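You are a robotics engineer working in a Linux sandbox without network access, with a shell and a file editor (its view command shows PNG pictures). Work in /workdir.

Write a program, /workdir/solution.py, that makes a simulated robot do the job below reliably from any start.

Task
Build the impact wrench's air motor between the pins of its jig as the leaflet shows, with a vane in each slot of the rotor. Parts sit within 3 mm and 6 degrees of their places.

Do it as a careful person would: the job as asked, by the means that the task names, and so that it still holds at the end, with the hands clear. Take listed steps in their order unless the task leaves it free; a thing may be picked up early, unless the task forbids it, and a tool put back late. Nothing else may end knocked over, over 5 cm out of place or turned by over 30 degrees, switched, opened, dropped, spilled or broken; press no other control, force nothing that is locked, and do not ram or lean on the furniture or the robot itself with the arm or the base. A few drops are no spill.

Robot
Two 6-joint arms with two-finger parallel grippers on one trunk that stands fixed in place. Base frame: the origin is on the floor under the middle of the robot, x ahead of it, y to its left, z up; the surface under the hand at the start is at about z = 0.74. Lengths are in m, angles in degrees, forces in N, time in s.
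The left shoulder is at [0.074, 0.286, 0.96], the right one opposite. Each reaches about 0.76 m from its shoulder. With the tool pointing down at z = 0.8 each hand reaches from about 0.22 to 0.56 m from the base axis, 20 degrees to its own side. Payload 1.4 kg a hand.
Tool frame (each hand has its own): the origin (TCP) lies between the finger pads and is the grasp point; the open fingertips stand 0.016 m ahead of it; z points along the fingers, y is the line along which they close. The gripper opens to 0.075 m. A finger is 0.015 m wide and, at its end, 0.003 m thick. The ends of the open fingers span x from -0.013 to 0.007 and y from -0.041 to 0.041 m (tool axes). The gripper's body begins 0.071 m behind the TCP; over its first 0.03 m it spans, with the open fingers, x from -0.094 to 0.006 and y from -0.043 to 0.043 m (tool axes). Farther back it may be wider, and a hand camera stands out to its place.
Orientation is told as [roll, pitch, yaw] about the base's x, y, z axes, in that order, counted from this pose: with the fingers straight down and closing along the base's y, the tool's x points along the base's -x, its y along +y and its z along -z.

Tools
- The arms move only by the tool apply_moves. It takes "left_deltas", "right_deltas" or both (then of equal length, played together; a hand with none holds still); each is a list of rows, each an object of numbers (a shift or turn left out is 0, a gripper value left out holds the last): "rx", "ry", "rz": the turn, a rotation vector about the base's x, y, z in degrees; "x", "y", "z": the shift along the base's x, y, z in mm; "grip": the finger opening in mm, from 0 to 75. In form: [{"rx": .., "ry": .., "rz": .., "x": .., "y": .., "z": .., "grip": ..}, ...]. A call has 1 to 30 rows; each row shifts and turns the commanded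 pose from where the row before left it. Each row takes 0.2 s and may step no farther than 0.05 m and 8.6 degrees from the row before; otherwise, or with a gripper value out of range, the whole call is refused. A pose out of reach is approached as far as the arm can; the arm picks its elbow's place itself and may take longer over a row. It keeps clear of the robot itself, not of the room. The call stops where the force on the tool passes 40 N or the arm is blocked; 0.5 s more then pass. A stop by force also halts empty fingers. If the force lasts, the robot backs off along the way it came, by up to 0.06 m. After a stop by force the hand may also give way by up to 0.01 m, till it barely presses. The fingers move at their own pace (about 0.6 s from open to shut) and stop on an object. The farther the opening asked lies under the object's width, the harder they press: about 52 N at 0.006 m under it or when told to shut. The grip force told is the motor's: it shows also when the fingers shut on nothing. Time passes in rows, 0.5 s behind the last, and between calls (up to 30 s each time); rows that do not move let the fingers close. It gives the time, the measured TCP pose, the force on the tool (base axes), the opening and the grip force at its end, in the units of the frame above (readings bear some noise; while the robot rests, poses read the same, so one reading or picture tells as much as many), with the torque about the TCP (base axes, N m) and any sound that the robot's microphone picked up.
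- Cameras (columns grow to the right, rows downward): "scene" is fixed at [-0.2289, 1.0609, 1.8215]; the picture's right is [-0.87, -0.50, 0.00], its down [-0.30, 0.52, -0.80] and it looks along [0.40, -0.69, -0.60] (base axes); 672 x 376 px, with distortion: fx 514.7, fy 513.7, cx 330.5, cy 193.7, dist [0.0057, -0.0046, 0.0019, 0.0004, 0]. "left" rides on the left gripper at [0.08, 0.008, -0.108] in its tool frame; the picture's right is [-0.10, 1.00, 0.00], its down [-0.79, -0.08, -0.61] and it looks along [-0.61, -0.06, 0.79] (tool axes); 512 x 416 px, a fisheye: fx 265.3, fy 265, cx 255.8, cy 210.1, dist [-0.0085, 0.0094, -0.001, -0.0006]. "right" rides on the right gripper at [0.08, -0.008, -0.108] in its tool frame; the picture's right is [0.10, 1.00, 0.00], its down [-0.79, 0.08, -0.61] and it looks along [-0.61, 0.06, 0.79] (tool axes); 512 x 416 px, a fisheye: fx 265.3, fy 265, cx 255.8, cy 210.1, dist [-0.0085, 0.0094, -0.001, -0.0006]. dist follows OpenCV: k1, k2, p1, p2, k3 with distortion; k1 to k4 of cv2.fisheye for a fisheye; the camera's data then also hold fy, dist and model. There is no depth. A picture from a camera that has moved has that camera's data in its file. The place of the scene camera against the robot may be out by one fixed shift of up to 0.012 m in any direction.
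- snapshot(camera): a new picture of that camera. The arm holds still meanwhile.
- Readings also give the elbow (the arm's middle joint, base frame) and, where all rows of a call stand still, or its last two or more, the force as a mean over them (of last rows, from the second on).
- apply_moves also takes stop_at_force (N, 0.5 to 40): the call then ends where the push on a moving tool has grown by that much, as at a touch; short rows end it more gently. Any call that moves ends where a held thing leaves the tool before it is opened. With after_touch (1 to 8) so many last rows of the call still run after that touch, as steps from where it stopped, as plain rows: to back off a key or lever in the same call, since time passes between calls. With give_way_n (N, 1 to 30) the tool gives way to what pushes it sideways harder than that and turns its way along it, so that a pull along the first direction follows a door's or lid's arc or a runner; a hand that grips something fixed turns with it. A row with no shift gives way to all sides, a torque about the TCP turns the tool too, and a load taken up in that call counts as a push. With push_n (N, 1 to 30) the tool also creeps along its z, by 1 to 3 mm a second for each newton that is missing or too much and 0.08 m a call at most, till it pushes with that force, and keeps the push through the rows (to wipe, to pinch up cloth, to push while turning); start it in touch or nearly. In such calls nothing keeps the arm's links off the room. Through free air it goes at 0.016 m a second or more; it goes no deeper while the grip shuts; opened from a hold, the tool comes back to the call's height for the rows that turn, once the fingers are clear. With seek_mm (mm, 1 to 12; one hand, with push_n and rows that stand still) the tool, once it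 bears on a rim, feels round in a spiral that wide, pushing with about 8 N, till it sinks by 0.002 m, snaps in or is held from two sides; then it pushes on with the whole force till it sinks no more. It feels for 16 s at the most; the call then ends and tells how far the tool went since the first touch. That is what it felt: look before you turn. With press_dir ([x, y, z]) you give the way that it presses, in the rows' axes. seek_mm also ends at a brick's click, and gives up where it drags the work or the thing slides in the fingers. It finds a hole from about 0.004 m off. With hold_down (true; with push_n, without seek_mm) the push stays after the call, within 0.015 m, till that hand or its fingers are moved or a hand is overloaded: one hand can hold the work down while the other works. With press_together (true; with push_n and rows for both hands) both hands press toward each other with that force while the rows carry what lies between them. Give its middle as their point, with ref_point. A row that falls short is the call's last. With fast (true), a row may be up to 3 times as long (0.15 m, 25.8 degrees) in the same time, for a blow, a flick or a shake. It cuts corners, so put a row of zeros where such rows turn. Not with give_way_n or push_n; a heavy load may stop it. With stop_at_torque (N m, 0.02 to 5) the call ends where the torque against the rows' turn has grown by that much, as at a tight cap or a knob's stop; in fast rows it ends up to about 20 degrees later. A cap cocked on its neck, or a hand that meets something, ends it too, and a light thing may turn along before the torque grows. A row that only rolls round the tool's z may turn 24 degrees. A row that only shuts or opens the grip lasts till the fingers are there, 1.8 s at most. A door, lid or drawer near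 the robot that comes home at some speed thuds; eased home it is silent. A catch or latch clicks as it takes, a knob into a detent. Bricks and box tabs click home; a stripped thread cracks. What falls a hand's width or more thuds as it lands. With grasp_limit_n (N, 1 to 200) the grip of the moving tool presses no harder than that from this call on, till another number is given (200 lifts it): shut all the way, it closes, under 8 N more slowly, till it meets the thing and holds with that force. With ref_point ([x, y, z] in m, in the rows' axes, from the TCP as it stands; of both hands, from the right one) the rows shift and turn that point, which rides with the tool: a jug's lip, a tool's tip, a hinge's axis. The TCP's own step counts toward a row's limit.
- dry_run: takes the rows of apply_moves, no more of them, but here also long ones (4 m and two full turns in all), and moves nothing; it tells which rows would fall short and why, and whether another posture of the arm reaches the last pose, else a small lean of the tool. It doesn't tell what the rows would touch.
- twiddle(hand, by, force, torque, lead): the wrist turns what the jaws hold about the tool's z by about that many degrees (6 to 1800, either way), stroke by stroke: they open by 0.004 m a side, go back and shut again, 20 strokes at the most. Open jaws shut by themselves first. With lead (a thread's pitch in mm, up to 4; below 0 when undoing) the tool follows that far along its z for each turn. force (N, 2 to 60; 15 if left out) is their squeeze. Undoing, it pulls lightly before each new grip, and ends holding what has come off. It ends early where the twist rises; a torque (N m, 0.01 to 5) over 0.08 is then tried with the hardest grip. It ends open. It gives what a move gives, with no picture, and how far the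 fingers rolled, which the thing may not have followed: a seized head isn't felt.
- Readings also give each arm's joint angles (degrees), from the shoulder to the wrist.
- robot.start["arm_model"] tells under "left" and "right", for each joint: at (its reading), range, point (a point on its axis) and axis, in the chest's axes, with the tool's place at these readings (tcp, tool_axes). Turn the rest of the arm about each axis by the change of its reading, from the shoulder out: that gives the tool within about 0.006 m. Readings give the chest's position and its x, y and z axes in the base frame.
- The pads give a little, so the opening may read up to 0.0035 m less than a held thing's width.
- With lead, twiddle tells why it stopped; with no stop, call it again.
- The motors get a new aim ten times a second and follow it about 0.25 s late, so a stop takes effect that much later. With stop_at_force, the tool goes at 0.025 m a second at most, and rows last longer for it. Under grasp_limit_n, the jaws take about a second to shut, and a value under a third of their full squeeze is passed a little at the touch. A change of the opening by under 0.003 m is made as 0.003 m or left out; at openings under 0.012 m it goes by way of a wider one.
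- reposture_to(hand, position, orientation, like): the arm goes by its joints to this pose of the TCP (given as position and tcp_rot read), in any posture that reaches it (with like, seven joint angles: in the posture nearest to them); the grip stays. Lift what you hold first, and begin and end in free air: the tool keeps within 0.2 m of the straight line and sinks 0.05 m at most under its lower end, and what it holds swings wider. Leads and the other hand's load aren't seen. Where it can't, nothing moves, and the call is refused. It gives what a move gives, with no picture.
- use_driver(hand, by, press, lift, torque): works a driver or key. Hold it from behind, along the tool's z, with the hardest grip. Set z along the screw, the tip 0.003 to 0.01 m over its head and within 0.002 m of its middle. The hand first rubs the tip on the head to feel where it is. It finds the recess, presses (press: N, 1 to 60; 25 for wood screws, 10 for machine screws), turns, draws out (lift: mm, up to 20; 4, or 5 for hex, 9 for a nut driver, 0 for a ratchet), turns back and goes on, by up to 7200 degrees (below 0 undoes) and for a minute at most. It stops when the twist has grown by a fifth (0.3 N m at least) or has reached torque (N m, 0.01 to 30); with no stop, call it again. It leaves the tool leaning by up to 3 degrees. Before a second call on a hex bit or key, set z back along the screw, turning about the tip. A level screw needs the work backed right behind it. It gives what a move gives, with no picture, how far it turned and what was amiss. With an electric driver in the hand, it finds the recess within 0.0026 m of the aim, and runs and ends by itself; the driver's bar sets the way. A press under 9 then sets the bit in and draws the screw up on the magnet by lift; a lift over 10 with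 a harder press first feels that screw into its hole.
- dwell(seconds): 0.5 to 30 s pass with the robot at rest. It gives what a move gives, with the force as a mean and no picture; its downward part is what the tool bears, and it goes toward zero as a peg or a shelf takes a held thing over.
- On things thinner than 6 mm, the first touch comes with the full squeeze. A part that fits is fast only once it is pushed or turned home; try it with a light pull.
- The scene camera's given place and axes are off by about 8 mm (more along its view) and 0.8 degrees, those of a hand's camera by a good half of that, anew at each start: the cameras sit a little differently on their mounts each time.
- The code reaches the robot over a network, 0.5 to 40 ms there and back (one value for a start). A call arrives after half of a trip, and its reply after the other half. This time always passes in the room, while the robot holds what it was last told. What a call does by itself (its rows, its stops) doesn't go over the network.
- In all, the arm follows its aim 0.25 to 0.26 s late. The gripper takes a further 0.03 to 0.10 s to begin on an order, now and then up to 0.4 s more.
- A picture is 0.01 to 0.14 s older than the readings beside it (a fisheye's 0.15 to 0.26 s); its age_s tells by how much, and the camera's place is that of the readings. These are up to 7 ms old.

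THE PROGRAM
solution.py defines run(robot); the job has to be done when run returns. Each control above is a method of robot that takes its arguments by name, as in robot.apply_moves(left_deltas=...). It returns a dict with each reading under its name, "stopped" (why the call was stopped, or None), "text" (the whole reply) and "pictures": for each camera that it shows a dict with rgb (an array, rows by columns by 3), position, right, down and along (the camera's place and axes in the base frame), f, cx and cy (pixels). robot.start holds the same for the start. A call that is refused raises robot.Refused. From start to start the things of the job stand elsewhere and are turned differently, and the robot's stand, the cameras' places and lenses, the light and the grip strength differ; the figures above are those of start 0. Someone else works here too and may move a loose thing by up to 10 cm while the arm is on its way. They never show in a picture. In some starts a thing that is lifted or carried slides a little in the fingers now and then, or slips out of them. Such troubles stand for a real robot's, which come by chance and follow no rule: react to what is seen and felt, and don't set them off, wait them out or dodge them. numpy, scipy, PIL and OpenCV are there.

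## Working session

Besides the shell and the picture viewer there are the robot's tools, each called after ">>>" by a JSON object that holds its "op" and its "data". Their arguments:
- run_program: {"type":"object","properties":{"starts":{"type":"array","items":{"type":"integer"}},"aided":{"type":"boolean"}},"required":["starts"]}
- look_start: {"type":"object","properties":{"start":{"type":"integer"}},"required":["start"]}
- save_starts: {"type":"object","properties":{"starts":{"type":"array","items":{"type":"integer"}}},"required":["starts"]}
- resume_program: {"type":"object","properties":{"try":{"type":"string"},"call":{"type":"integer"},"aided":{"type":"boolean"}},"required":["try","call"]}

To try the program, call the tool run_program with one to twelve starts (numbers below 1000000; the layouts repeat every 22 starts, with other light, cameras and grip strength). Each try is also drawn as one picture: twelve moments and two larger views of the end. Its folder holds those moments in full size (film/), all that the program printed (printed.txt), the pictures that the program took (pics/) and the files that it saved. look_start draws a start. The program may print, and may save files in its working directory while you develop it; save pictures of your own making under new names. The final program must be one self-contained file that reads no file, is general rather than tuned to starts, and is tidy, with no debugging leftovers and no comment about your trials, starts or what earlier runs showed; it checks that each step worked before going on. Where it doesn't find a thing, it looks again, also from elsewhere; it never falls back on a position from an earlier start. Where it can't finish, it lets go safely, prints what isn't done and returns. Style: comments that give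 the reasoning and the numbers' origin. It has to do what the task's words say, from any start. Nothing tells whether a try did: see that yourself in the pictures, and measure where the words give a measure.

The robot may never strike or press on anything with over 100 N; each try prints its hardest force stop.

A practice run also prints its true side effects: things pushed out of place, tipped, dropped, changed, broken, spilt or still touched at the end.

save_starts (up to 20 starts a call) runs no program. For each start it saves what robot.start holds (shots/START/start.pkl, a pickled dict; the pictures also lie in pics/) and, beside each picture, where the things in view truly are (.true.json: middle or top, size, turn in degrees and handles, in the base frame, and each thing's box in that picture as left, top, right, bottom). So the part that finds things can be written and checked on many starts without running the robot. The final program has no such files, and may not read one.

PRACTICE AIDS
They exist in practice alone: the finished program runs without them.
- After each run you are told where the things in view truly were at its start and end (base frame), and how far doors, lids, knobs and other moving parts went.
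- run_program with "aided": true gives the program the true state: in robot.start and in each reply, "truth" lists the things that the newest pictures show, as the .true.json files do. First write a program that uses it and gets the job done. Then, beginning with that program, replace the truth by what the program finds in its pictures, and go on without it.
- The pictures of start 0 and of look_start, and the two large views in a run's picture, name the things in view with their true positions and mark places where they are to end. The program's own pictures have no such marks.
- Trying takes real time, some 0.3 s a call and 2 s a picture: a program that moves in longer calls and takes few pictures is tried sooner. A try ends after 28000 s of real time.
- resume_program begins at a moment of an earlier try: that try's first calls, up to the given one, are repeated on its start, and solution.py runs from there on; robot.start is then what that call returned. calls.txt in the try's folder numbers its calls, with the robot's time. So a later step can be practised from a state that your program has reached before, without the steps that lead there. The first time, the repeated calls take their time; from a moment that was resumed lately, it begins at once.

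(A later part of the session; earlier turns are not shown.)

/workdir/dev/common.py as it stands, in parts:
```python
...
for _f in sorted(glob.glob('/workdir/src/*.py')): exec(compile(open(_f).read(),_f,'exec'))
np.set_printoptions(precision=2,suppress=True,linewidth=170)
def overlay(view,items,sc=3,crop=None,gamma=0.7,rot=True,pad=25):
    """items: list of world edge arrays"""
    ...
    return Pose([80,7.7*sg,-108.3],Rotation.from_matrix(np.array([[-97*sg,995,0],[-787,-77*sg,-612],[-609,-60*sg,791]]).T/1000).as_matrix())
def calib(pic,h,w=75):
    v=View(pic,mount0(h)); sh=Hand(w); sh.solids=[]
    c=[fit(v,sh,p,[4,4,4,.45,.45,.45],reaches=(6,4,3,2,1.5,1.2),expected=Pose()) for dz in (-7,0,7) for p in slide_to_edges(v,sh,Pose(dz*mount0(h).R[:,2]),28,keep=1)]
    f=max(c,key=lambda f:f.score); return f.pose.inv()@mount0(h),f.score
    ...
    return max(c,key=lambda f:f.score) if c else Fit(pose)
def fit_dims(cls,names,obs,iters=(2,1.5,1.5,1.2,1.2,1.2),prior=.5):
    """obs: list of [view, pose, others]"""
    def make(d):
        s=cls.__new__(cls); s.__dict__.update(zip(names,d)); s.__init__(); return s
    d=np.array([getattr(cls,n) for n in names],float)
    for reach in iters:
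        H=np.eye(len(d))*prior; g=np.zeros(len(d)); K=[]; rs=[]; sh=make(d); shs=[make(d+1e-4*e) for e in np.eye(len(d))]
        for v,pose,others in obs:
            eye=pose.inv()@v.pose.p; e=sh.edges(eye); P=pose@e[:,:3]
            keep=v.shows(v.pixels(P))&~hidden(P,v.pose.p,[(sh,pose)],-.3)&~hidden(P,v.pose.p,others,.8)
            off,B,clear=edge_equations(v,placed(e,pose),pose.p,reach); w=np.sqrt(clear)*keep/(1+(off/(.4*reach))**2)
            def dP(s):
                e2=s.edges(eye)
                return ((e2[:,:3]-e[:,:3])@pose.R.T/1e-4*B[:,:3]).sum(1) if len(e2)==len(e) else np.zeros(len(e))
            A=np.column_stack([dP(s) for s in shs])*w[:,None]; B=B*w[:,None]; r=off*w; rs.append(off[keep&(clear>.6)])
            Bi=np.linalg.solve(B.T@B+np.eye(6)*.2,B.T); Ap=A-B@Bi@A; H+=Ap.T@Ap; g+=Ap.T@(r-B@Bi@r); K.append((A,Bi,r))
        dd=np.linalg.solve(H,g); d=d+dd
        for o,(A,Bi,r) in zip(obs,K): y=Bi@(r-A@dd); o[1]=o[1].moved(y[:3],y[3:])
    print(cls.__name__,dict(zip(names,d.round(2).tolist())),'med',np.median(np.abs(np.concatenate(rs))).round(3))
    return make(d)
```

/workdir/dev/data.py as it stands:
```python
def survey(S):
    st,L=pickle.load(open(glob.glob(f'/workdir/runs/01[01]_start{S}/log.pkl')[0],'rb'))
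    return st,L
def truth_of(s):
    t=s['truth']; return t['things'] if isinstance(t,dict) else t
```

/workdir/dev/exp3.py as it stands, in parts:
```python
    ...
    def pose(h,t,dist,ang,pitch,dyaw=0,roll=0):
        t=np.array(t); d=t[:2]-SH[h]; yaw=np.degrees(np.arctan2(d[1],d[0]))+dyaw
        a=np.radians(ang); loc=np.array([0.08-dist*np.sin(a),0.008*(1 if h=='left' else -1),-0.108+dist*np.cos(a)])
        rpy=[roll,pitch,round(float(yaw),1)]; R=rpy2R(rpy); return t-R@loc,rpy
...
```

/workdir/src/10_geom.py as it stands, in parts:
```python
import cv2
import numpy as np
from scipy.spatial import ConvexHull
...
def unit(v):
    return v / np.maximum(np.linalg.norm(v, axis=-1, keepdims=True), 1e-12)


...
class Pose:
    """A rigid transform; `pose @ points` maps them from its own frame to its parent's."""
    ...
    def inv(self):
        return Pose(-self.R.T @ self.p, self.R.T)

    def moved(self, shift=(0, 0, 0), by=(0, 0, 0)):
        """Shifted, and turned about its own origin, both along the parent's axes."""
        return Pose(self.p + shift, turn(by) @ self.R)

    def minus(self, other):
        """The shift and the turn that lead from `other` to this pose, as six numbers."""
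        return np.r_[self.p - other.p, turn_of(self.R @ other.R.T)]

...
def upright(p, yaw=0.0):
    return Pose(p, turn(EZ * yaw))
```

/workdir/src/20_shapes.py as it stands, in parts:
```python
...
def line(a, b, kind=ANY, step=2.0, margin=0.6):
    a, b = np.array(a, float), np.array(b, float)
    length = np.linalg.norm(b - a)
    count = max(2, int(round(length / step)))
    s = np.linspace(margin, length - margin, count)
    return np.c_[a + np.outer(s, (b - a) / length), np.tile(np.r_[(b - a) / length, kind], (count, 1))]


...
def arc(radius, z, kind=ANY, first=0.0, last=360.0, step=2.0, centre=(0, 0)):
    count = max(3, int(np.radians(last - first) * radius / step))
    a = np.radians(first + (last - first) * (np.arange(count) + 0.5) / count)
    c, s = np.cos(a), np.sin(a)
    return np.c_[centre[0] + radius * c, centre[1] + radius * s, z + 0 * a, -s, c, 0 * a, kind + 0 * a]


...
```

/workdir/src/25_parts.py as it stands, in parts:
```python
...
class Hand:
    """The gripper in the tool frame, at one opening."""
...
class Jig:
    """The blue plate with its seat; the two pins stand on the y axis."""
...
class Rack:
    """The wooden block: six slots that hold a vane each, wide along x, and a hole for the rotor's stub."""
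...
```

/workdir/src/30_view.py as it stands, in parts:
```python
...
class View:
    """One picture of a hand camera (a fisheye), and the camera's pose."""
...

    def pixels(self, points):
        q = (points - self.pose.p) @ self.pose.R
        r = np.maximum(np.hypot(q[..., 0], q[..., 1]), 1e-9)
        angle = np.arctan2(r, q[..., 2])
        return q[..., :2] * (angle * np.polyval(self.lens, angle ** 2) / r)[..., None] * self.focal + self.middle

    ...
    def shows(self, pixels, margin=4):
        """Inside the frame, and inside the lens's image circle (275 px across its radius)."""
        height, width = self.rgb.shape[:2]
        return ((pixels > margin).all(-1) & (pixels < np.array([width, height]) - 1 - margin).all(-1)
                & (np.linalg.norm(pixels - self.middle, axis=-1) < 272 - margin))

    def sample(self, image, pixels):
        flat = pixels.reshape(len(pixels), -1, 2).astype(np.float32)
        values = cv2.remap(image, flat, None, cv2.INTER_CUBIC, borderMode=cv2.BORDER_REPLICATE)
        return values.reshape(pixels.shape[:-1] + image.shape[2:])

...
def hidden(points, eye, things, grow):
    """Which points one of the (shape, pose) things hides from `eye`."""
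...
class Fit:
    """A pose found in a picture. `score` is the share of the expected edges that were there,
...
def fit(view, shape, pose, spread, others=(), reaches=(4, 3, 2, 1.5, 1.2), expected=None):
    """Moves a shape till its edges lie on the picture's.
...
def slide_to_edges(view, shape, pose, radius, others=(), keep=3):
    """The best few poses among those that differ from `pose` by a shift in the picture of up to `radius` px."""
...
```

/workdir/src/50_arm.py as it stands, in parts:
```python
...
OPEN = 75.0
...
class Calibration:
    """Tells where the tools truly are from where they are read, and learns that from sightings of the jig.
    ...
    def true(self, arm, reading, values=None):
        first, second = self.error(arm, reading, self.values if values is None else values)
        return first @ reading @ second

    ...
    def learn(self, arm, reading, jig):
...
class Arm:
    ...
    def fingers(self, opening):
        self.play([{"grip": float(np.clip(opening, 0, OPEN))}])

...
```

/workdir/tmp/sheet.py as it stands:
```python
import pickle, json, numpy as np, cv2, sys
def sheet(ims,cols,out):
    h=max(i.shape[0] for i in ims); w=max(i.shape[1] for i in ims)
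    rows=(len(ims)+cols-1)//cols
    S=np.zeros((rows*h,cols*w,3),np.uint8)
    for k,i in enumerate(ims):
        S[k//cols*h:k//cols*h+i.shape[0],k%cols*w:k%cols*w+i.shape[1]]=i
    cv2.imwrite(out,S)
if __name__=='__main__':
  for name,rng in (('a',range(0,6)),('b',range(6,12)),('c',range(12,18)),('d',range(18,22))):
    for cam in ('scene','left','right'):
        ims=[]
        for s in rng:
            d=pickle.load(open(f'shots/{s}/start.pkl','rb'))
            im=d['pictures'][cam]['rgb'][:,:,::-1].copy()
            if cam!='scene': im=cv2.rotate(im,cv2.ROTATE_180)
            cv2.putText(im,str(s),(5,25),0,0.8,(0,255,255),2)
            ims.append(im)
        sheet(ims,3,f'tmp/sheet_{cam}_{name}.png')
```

View /workdir/tmp/o.png

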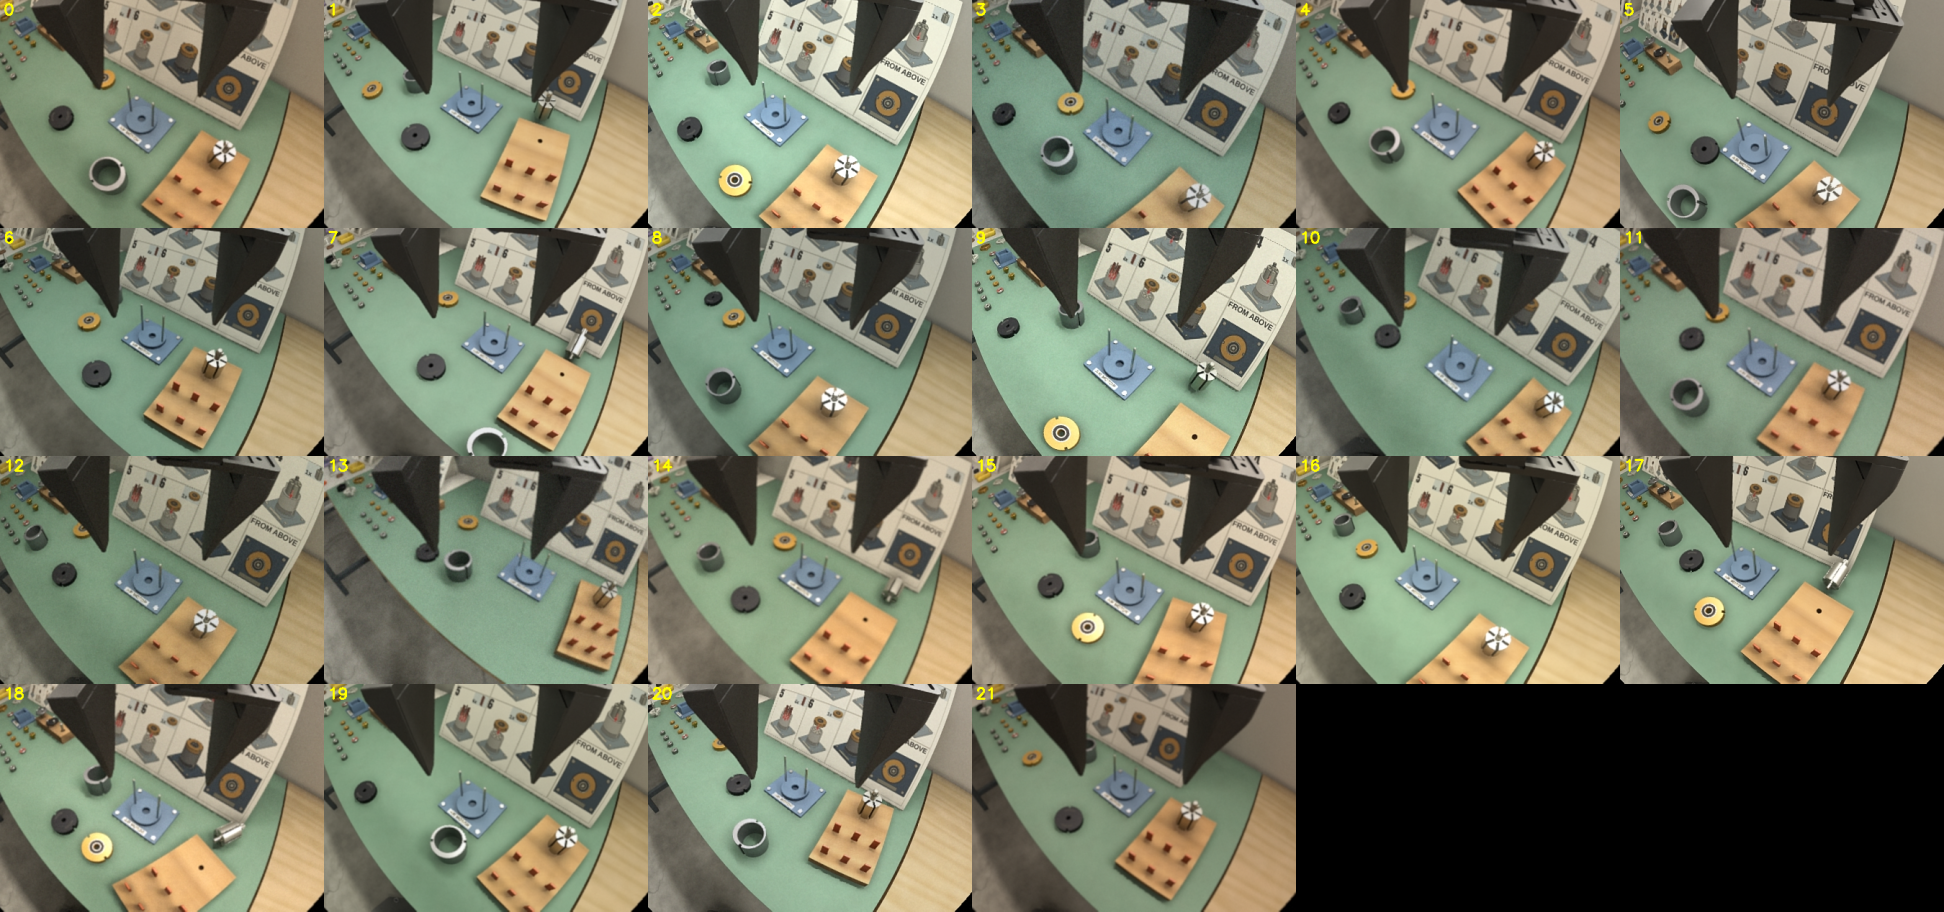

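```bash
cd /workdir && cat >> src/30_view.py <<'E'


def best(fits):
    return max(fits, key=lambda found: found.score, default=Fit(Pose()))


def search(view, shape, poses, spread, others=(), radius=12, keep=2):
    """The best fit that starts within `radius` px of one of these poses."""
    starts = [start for pose in poses for start in slide_to_edges(view, shape, pose, radius, others, keep)]
    rough = sorted((fit(view, shape, start, spread, others, (4, 2.5, 1.5)) for start in starts), key=lambda found: -found.score)
    return best(fit(view, shape, found.pose, spread, others, (2.5, 1.5, 1.2, 1.2)) for found in rough[:3])


def measure_mount(picture, told):
    """Where a hand's camera truly sits in the tool frame, from the outlines of the open fingers.

    It is off by some millimetres and tenths of a degree. The fingers are tried at several distances,
    since their two edges are easily mixed up.
    """
    view, hand = View(picture, told), Hand(OPEN)
    hand.solids = []
    starts = [start for depth in (-10, -5, 0, 5, 10) for start in slide_to_edges(view, hand, Pose(depth * told.R[:, 2]), 30, keep=1)]
    found = best(fit(view, hand, start, [4, 4, 4, 0.45, 0.45, 0.45], (), (6, 4, 3, 2, 1.5, 1.2), Pose()) for start in starts)
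    return Fit(found.pose.inv() @ told, found.score)


class Plan:
    """What a picture shows of the level plane at some height, as a map with 2 mm cells.

    Its colours are logarithms of red to green, of blue to green, and of green, each counted from the
    table's, which takes out the light and the camera's cast.
    """
    CELL = 2.0

    def __init__(self, view, corner, size, height, hiding):
        x, y = np.meshgrid(*(np.arange(low, low + length, self.CELL) for low, length in zip(corner, size)), indexing="ij")
        self.points = np.stack([x, y, height + 0 * x], -1)
        pixels = view.pixels(self.points)
        covered = hidden(self.points[::2, ::2].reshape(-1, 3), view.pose.p, hiding, 1.5).reshape(x[::2, ::2].shape)
        self.seen = view.shows(pixels) & ~covered.repeat(2, 0).repeat(2, 1)[:len(x), :x.shape[1]]
        self.colours = view.sample(view.colours, pixels)

    def share(self, mask, radius):
        """How much of what is seen within `radius` of each cell the mask covers; mostly unseen counts as little."""
        steps = np.arange(-int(radius / self.CELL), int(radius / self.CELL) + 1) * self.CELL
        disc = (np.hypot(*np.meshgrid(steps, steps)) <= radius).astype(np.float32)
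        total = lambda cells: cv2.filter2D(cells.astype(np.float32), -1, disc / disc.sum(), borderType=cv2.BORDER_CONSTANT)
        return total(mask * self.seen) / np.maximum(total(self.seen), 0.75)

    def spots(self, mask, radius, count, least=0.15):
        """The middles of the blobs of about this radius, the clearest first."""
        inner, outer = self.share(mask, radius), self.share(mask, 1.6 * radius)
        merit = cv2.GaussianBlur(1.6 * inner - 1.6 * outer, (0, 0), 0.15 * radius / self.CELL) + 0.3 * inner
        size = 2 * int(0.6 * radius / self.CELL) + 1
        peaks = np.argwhere((merit == cv2.dilate(merit, np.ones((size, size)))) & (merit > least))
        return self.points[tuple(peaks[np.argsort(-merit[tuple(peaks.T)])[:count]].T)]
E
python - <<'E'
s=open('/workdir/src/30_view.py').read()
s=s.replace('''    def pixels(self, points):
''','''    @cached_property
    def colours(self):
        """Logarithms of red to green, of blue to green, and of green, each counted from the green table's.
        That takes out the light and the camera's cast."""
        red, green, blue = np.log(cv2.GaussianBlur(self.rgb, (0, 0), 0.8) + 6).transpose(2, 0, 1)
        colours = np.stack([red - green, blue - green, green], -1)
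        lit = colours[green > np.median(green)]
        greenness = -np.maximum(lit[:, 0], lit[:, 1])
        return colours - np.median(lit[greenness > np.percentile(greenness, 80)], axis=0)

    def pixels(self, points):
''',1).replace('''    """What a picture shows of the level plane at some height, as a map with 2 mm cells.

    Its colours are logarithms of red to green, of blue to green, and of green, each counted from the
    table's, which takes out the light and the camera's cast.
    """''','''    """What a picture shows of the level plane at some height, as a map with 2 mm cells."""''')
open('/workdir/src/30_view.py','w').write(s)
s=open('/workdir/src/10_geom.py').read()
s=s.replace("import cv2\n","from functools import cached_property\n\nimport cv2\n")
open('/workdir/src/10_geom.py','w').write(s)
E
cat > tmp/c1.py <<'E'
exec(open('/workdir/dev/common.py').read()); exec(open('dev/data.py').read())
from collections import defaultdict
import time
C=defaultdict(list); out={}
class FR: pass
for S in range(44,66):
    st,L=survey(S); rb=FR(); rb.start=st
    cal=Calibration(); A={h:Arm(rb,h,cal) for h in('left','right')}; t0=time.time(); msg=''
    for h,k in (('left',0),('right',4)):
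        ms=[measure_mount(L[k+i][1]['pictures'][h],A[h].told_mount) for i in range(4)]
        A[h].mount=best(ms).pose
        d=np.array([m.pose.minus(A[h].told_mount) for m in ms]); msg+=f' {h} {min(m.score for m in ms):.2f} ptp {np.ptp(d,axis=0)[:3].max():.2f}/{np.ptp(d,axis=0)[3:].max():.2f}'
    first=True
    for k in (2,3,1,6,7,5):
        h,s=L[k]; a=A[h]; v=View(s['pictures'][h]); rd=v.told@a.told_mount.inv(); T=cal.true(a,rd); v.pose=T@a.mount; hand=[(Hand(75),T)]
        if first:
            pl=Plan(v,(280,-250),(440,560),8,hand); c=pl.colours; sp=pl.spots(c[...,1]-.5*c[...,0]>.15,40,3)
            f=best(search(v,Jig(),[upright(p*[1,1,0]+d*unit(p-v.pose.p),y) for y in(-20,0,20) for d in (-10,10)],[20,20,20,3,3,20],hand,radius=12,keep=1) for p in sp)
            cal.base=upright(f.pose.p*[1,1,0],f.pose.yaw).inv()@cal.base; first=False; T=cal.true(a,rd); v.pose=T@a.mount; hand=[(Hand(75),T)]
        f=search(v,Jig(),[Pose(d*unit(v.pose.p)) for d in (-12,0,12)],[15,15,15,3,3,3],hand,radius=30,keep=1)
        msg+=f' {f.score:.2f}/{np.linalg.norm(f.pose.p):.0f}'
        if f.score>.45: cal.learn(a,rd,f)
    base=cal.base.moved(cal.values[:3],cal.values[3:6]); print(S-44,msg,'jig',base.inv().p.round(0),round(base.inv().yaw,1),round(time.time()-t0))
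    out[S]=(cal.base.p,cal.base.R,cal.values,cal.covariance,{h:(A[h].mount.p,A[h].mount.R) for h in A})
pickle.dump(out,open('tmp/cal.pkl','wb'))
E
python tmp/c1.py
```

```text
Traceback (most recent call last):
  File "/workdir/tmp/c1.py", line 18, in <module>
    f=best(search(v,Jig(),[upright(p*[1,1,0]+d*unit(p-v.pose.p),y) for y in(-20,0,20) for d in (-10,10)],[20,20,20,3,3,20],hand,radius=12,keep=1) for p in sp)
  File "/workdir/src/30_view.py", line 173, in best
    return max(fits, key=lambda found: found.score, default=Fit(Pose()))
  File "/workdir/tmp/c1.py", line 18, in <genexpr>
    f=best(search(v,Jig(),[upright(p*[1,1,0]+d*unit(p-v.pose.p),y) for y in(-20,0,20) for d in (-10,10)],[20,20,20,3,3,20],hand,radius=12,keep=1) for p in sp)
           ~~~~~~^^^^^^^^^^^^^^^^^^^^^^^^^^^^^^^^^^^^^^^^^^^^^^^^^^^^^^^^^^^^^^^^^^^^^^^^^^^^^^^^^^^^^^^^^^^^^^^^^^^^^^^^^^^^^^^^^^^^^^^^^^^^^^^^
  File "<string>", line 30, in search
AttributeError: 'list' object has no attribute 'p'
```

```bash
cd /workdir && python - <<'E'
s=open('dev/common.py').read()
a=s.index('def calib('); b=s.index('def fit_dims')
s=s[:a]+s[b:]
s=s.replace("np.set_printoptions","exec(open('/workdir/dev/data.py').read())\nnp.set_printoptions",1)
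open('dev/common.py','w').write(s)
E
python tmp/c1.py
```

```text
0  left 0.89 ptp 0.21/0.06 right 0.85 ptp 0.25/0.12 0.79/2 0.78/2 0.81/5 0.77/17 0.75/3 0.75/5 jig [491.  -2. 739.] -0.9 5
1  left 0.90 ptp 0.38/0.18 right 0.90 ptp 0.21/0.09 0.75/1 0.76/9 0.76/14 0.77/21 0.75/5 0.76/5 jig [549.  59. 740.] 0.7 5
2  left 0.89 ptp 0.27/0.06 right 0.90 ptp 0.22/0.07 0.77/2 0.76/3 0.81/8 0.81/3 0.80/3 0.80/3 jig [500.  56. 741.] 0.5 4
3  left 0.88 ptp 0.24/0.08 right 0.92 ptp 0.14/0.09 0.74/10 0.72/10 0.74/9 0.77/10 0.75/1 0.78/3 jig [493.  15. 740.] 1.2 5
4  left 0.90 ptp 0.19/0.09 right 0.86 ptp 0.24/0.09 0.77/0 0.75/4 0.78/5 0.76/9 0.74/3 0.74/4 jig [498.   2. 740.] -0.6 4
5  left 0.88 ptp 0.18/0.13 right 0.91 ptp 0.36/0.10 0.78/10 0.77/5 0.79/7 0.80/15 0.80/6 0.81/7 jig [441.  14. 741.] 1.1 5
6  left 0.92 ptp 0.28/0.06 right 0.89 ptp 0.55/0.08 0.79/7 0.76/3 0.79/4 0.76/28 0.73/2 0.78/3 jig [562.  53. 740.] -0.5 5
7  left 0.89 ptp 0.19/0.10 right 0.90 ptp 0.21/0.08 0.78/7 0.73/3 0.79/6 0.77/17 0.76/3 0.78/3 jig [557.  -4. 740.] -1.0 5
8  left 0.87 ptp 0.38/0.15 right 0.89 ptp 0.25/0.13 0.74/3 0.73/5 0.75/12 0.79/22 0.76/2 0.75/2 jig [497.  63. 741.] 1.2 4
9  left 0.90 ptp 0.34/0.08 right 0.91 ptp 0.17/0.11 0.78/3 0.77/7 0.80/5 0.80/19 0.78/3 0.82/6 jig [508.   6. 741.] -0.1 4
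10  left 0.94 ptp 0.26/0.05 right 0.89 ptp 0.40/0.08 0.78/6 0.78/2 0.79/7 0.76/11 0.73/3 0.76/5 jig [489. -47. 740.] -0.4 4
11  left 0.90 ptp 0.21/0.06 right 0.84 ptp 0.36/0.14 0.79/3 0.77/5 0.78/10 0.74/15 0.70/5 0.72/6 jig [500.  11. 740.] 1.1 5
12  left 0.94 ptp 0.23/0.05 right 0.87 ptp 0.14/0.06 0.78/10 0.76/2 0.79/8 0.78/21 0.76/3 0.77/7 jig [487.   9. 740.] 0.4 5
13  left 0.85 ptp 0.26/0.07 right 0.86 ptp 0.46/0.13 0.73/2 0.73/8 0.75/6 0.71/7 0.70/2 0.70/3 jig [600. -39. 739.] 0.4 4
14  left 0.90 ptp 0.17/0.08 right 0.87 ptp 0.27/0.12 0.76/1 0.71/7 0.76/6 0.71/16 0.64/2 0.67/3 jig [556.   6. 740.] 0.3 5
15  left 0.90 ptp 0.27/0.17 right 0.87 ptp 0.23/0.13 0.74/4 0.71/2 0.70/8 0.78/20 0.75/3 0.76/5 jig [500.  17. 741.] 1.5 4
16  left 0.93 ptp 0.15/0.06 right 0.91 ptp 0.21/0.10 0.78/3 0.77/2 0.82/6 0.78/12 0.76/3 0.78/4 jig [501.  63. 740.] 1.2 4
17  left 0.83 ptp 0.16/0.06 right 0.88 ptp 0.23/0.09 0.79/0 0.75/7 0.81/7 0.80/22 0.78/7 0.81/9 jig [499.  44. 740.] -1.3 5
18  left 0.91 ptp 0.12/0.04 right 0.88 ptp 0.24/0.13 0.80/6 0.78/4 0.81/3 0.78/12 0.74/4 0.76/5 jig [496.   6. 741.] 0.3 6
19  left 0.91 ptp 0.18/0.09 right 0.87 ptp 0.17/0.07 0.77/5 0.74/5 0.76/10 0.77/16 0.73/3 0.74/4 jig [489.   2. 740.] -0.4 6
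20  left 0.89 ptp 0.48/0.08 right 0.93 ptp 0.13/0.03 0.76/1 0.73/3 0.77/8 0.78/7 0.76/1 0.77/5 jig [548.  59. 740.] 0.4 5
21  left 0.84 ptp 0.61/0.09 right 0.87 ptp 0.38/0.16 0.78/1 0.72/6 0.77/6 0.69/10 0.63/3 0.64/3 jig [550.  57. 740.] -0.0 5
```

```bash
cd /workdir && cat >> dev/data.py <<'E'
class FakeRobot: pass
def survey_views(S):
    """calibrated views of the survey, truth in the jig frame"""
    st,L=survey(S); rb=FakeRobot(); rb.start=st
    cal=Calibration(); A={h:Arm(rb,h,cal) for h in('left','right')}
    bp,bR,cal.values,cal.covariance,M=pickle.load(open('/workdir/tmp/cal.pkl','rb'))[S]; cal.base=Pose(bp,bR)
    base=cal.base.moved(cal.values[:3],cal.values[3:6]); views=[]; T={}
    for h,s in L:
        a=A[h]; a.mount=Pose(*M[h]); v=View(s['pictures'][h]); v.tool=cal.true(a,v.told@a.told_mount.inv()); v.pose=v.tool@a.mount; v.side=h; views.append(v)
        for t in truth_of(s): T[(t['name'],tuple(t['centre']))]=dict(t,p=base@(1000*np.array(t['centre'])))
    return views,list(T.values()),base
E
python - <<'E'
exec(open('/workdir/dev/common.py').read())
ims=[]
for k in (5,6):
  for S in (45,53,51,58,61,62):
    V,T,base=survey_views(S); t=[t for t in T if t['name']=='slotted rotor'][0]; v=V[k]
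    c=v.pixels(t['p']).astype(int)
    ims.append(overlay(v,[],sc=3,crop=[c[0]-50,c[1]-50,c[0]+50,c[1]+50],gamma=.85))
    if k==5: print(S-44,t['p'],t['yaw'],t['tilt'],t['foot_top_z'],t['size'])
sheet(ims,6,'tmp/o.png')
for S in range(44,66):
    V,T,base=survey_views(S); t=[t for t in T if t['name']=='air motor leaflet']
    print(S-44,(t[0]['p'].round(0),t[0]['yaw'],t[0]['size']) if t else None,end=' | ')
E
```

```text
1 [  65.95 -132.87   36.84] 3.0 0 [0.74, 0.812] [0.036, 0.036, 0.072]
9 [  57.48 -130.38   34.98] 24.0 0 [0.74, 0.812] [0.036, 0.036, 0.072]
7 [  87.38 -136.75   27.45] -37.0 62 [0.73, 0.804] [0.036, 0.036, 0.072]
14 [  64.94 -154.22   18.08] 87.0 90 [0.734, 0.782] [0.036, 0.036, 0.072]
17 [  86.94 -140.18   22.87] -102.0 79 [0.731, 0.793] [0.036, 0.036, 0.072]
18 [  51.22 -153.3    17.64] -123.0 90 [0.733, 0.782] [0.036, 0.036, 0.072]
0 (array([193.,  58., 135.]), -88.0, [0.42, 0.193, 0.265]) | 1 None | 2 (array([193., -21., 134.]), -91.0, [0.42, 0.193, 0.265]) | 3 (array([183.,  10., 134.]), -90.0, [0.42, 0.193, 0.265]) | 4 None | 5 (array([183.,  61., 134.]), -92.0, [0.42, 0.193, 0.265]) | 6 None | 7 None | 8 (array([201., -12., 133.]), -90.0, [0.42, 0.193, 0.265]) | 9 (array([190.,  -1., 132.]), -90.0, [0.42, 0.193, 0.265]) | 10 (array([208.,  18., 134.]), -90.0, [0.42, 0.193, 0.265]) | 11 None | 12 (array([198., -18., 135.]), -93.0, [0.42, 0.193, 0.265]) | 13 None | 14 None | 15 None | 16 (array([190., -34., 134.]), -90.0, [0.42, 0.193, 0.265]) | 17 (array([196.,  56., 134.]), -88.0, [0.42, 0.193, 0.265]) | 18 (array([190.,  33., 133.]), -93.0, [0.42, 0.193, 0.265]) | 19 (array([208.,   4., 134.]), -90.0, [0.42, 0.193, 0.265]) | 20 None | 21 (array([182., 124., 134.]), -90.0, [0.42, 0.193, 0.265]) | 
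```

View /workdir/tmp/o.png

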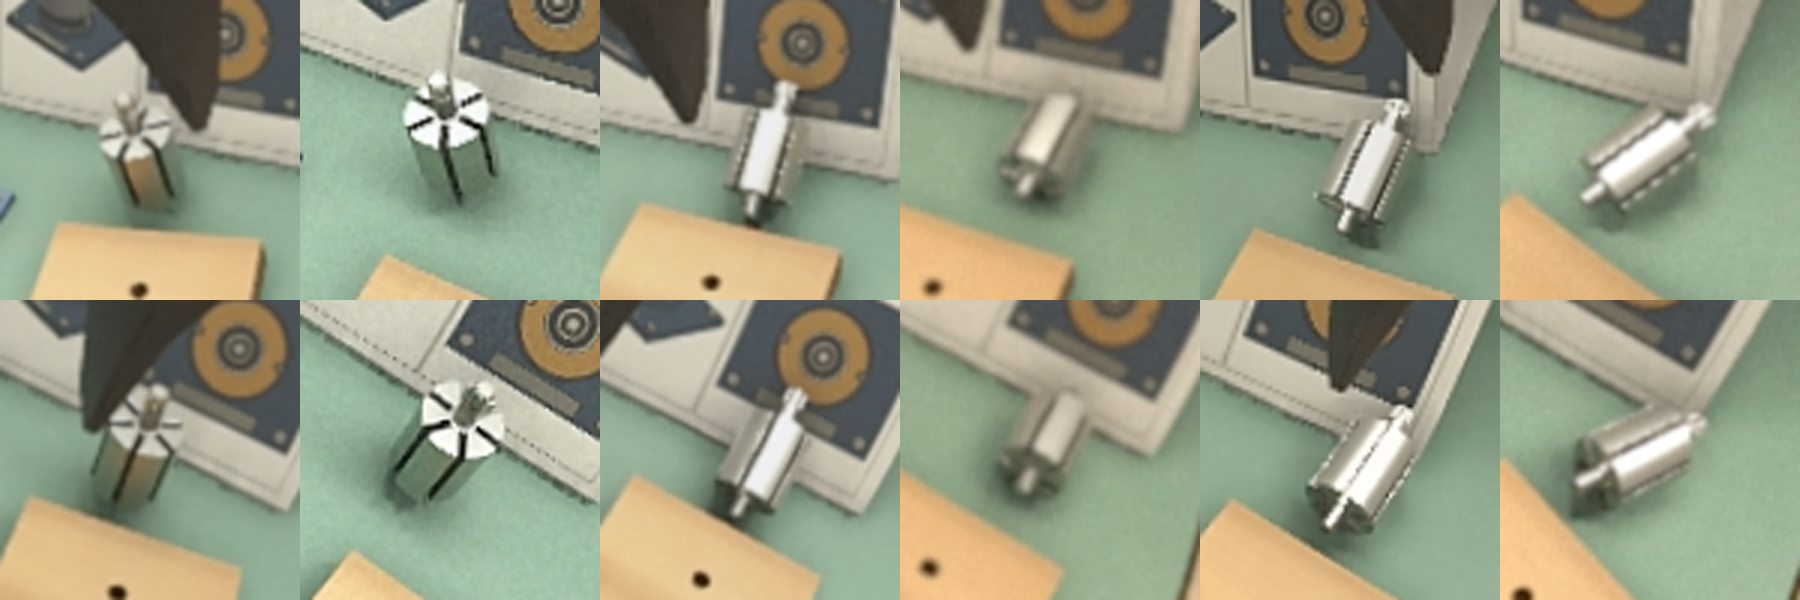

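```bash
cd /workdir && cat > tmp/c2.py <<'E'
exec(open('/workdir/dev/common.py').read())
from collections import defaultdict
C=defaultdict(list)
for S in range(44,66):
    V,T,base=survey_views(S)
    for v in V:
        hand=[(Hand(75),v.tool)]
        def col(name,P):
            px=v.pixels(P); ok=v.shows(px,8)&~hidden(P,v.pose.p,hand,3)
            if ok.all() and np.linalg.norm(P.mean(0)-v.pose.p)<430: C[name].append(np.median(v.sample(v.colours,px),0))
        col('jig',arc(18,13)[:,:3]); col('jig2',arc(35,4,first=-40,last=40)[:,:3]); col('leaflet',line((125,-20,15),(125,20,15))[:,:3]); col('table',arc(66,0,first=20,last=150)[:,:3])
        for t in T:
            sh={'black end plate':BlackPlate,'bronze end plate':BronzePlate,'motor cylinder':Cylinder,'vane rack':Rack}.get(t['name'])
            if not sh: continue
            p=upright(t['p']*[1,1,0],t['yaw']+base.yaw); sh=sh()
            if not v.shows(v.pixels(p.p),25) or np.linalg.norm(p.p-v.pose.p)>430 or hidden((p@arc(27,6)[:,:3]),v.pose.p,hand,3).any(): continue
            f=search(v,sh,[p],[8,8,4,1,1,3],hand,radius=10,keep=1); p=f.pose
            C['score '+t['name']].append([f.score,p.p[2],np.linalg.norm((p.p-t['p'])[:2])])
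            if t['name']=='vane rack':
                col('rack',p@line((-20,10,18),(20,10,18))[:,:3])
                for x,y in Rack.SLOTS[:2]: col('vane',p@line((x,y,26),(x,y,40))[:,:3])
            elif t['name']=='motor cylinder':
                col('cyl top',p@arc(24,40,first=200,last=340)[:,:3]); col('cyl mid',p@arc(14,20)[:,:3])
            else: col(t['name'],p@arc(19,12)[:,:3])
for n,v in C.items(): print(n,len(v),np.percentile(v,[1,50,99],axis=0).T.round(2).tolist())
E
time python tmp/c2.py
```

```text
score black end plate 83 [[0.62, 0.74, 0.83], [-7.94, -3.66, 1.54], [1.11, 7.76, 17.79]]
black end plate 83 [[0.19, 0.2, 0.22], [0.16, 0.16, 0.17], [-0.89, -0.52, -0.32]]
jig 101 [[0.01, 0.04, 0.06], [0.28, 0.3, 0.32], [-0.16, -0.06, 0.06]]
table 72 [[-0.0, 0.0, 0.01], [-0.0, 0.01, 0.02], [-0.07, -0.0, 0.13]]
score bronze end plate 72 [[0.55, 0.63, 0.71], [-4.13, -1.18, 2.42], [0.31, 8.31, 17.85]]
bronze end plate 71 [[0.15, 0.22, 0.44], [-0.49, -0.1, 0.21], [0.04, 0.33, 0.51]]
jig2 75 [[0.02, 0.04, 0.06], [0.28, 0.29, 0.31], [-0.17, -0.1, 0.03]]
leaflet 20 [[0.12, 0.21, 0.22], [0.07, 0.08, 0.2], [-0.94, 0.09, 0.17]]
score motor cylinder 83 [[0.54, 0.74, 0.81], [-5.0, -2.3, 1.92], [1.42, 7.3, 16.06]]
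cyl top 80 [[0.13, 0.18, 0.23], [0.1, 0.15, 0.21], [-0.19, 0.25, 0.5]]
cyl mid 82 [[-0.02, 0.07, 0.17], [-0.02, 0.05, 0.13], [-1.35, -0.78, -0.17]]
score vane rack 83 [[0.63, 0.73, 0.89], [-4.89, 0.49, 3.04], [0.9, 7.28, 16.67]]
rack 83 [[0.31, 0.41, 0.43], [-0.22, -0.19, -0.15], [-0.1, 0.02, 0.15]]
vane 144 [[0.52, 0.75, 0.99], [-0.52, -0.3, -0.12], [-1.36, -0.75, -0.18]]
real	0m16.806s
user	0m16.285s
sys	0m0.635s
```

```bash
cd /workdir && ls && wc -l src/* dev/*
```

```text
dev
pics
runs
shots
solution.py
src
start0
tmp
   78 src/10_geom.py
  100 src/20_shapes.py
  174 src/25_parts.py
  221 src/30_view.py
   63 src/40_chain.py
  164 src/50_arm.py
   42 dev/common.py
   16 dev/data.py
   24 dev/exp1.py
   35 dev/exp2.py
   30 dev/exp3.py
    6 dev/exp4.py
   26 dev/exp5.py
   13 dev/exp6.py
   29 dev/explib.py
   32 dev/kin.py
    9 dev/plot.py
   16 dev/v.py
   18 dev/zoom.py
 1096 total
```

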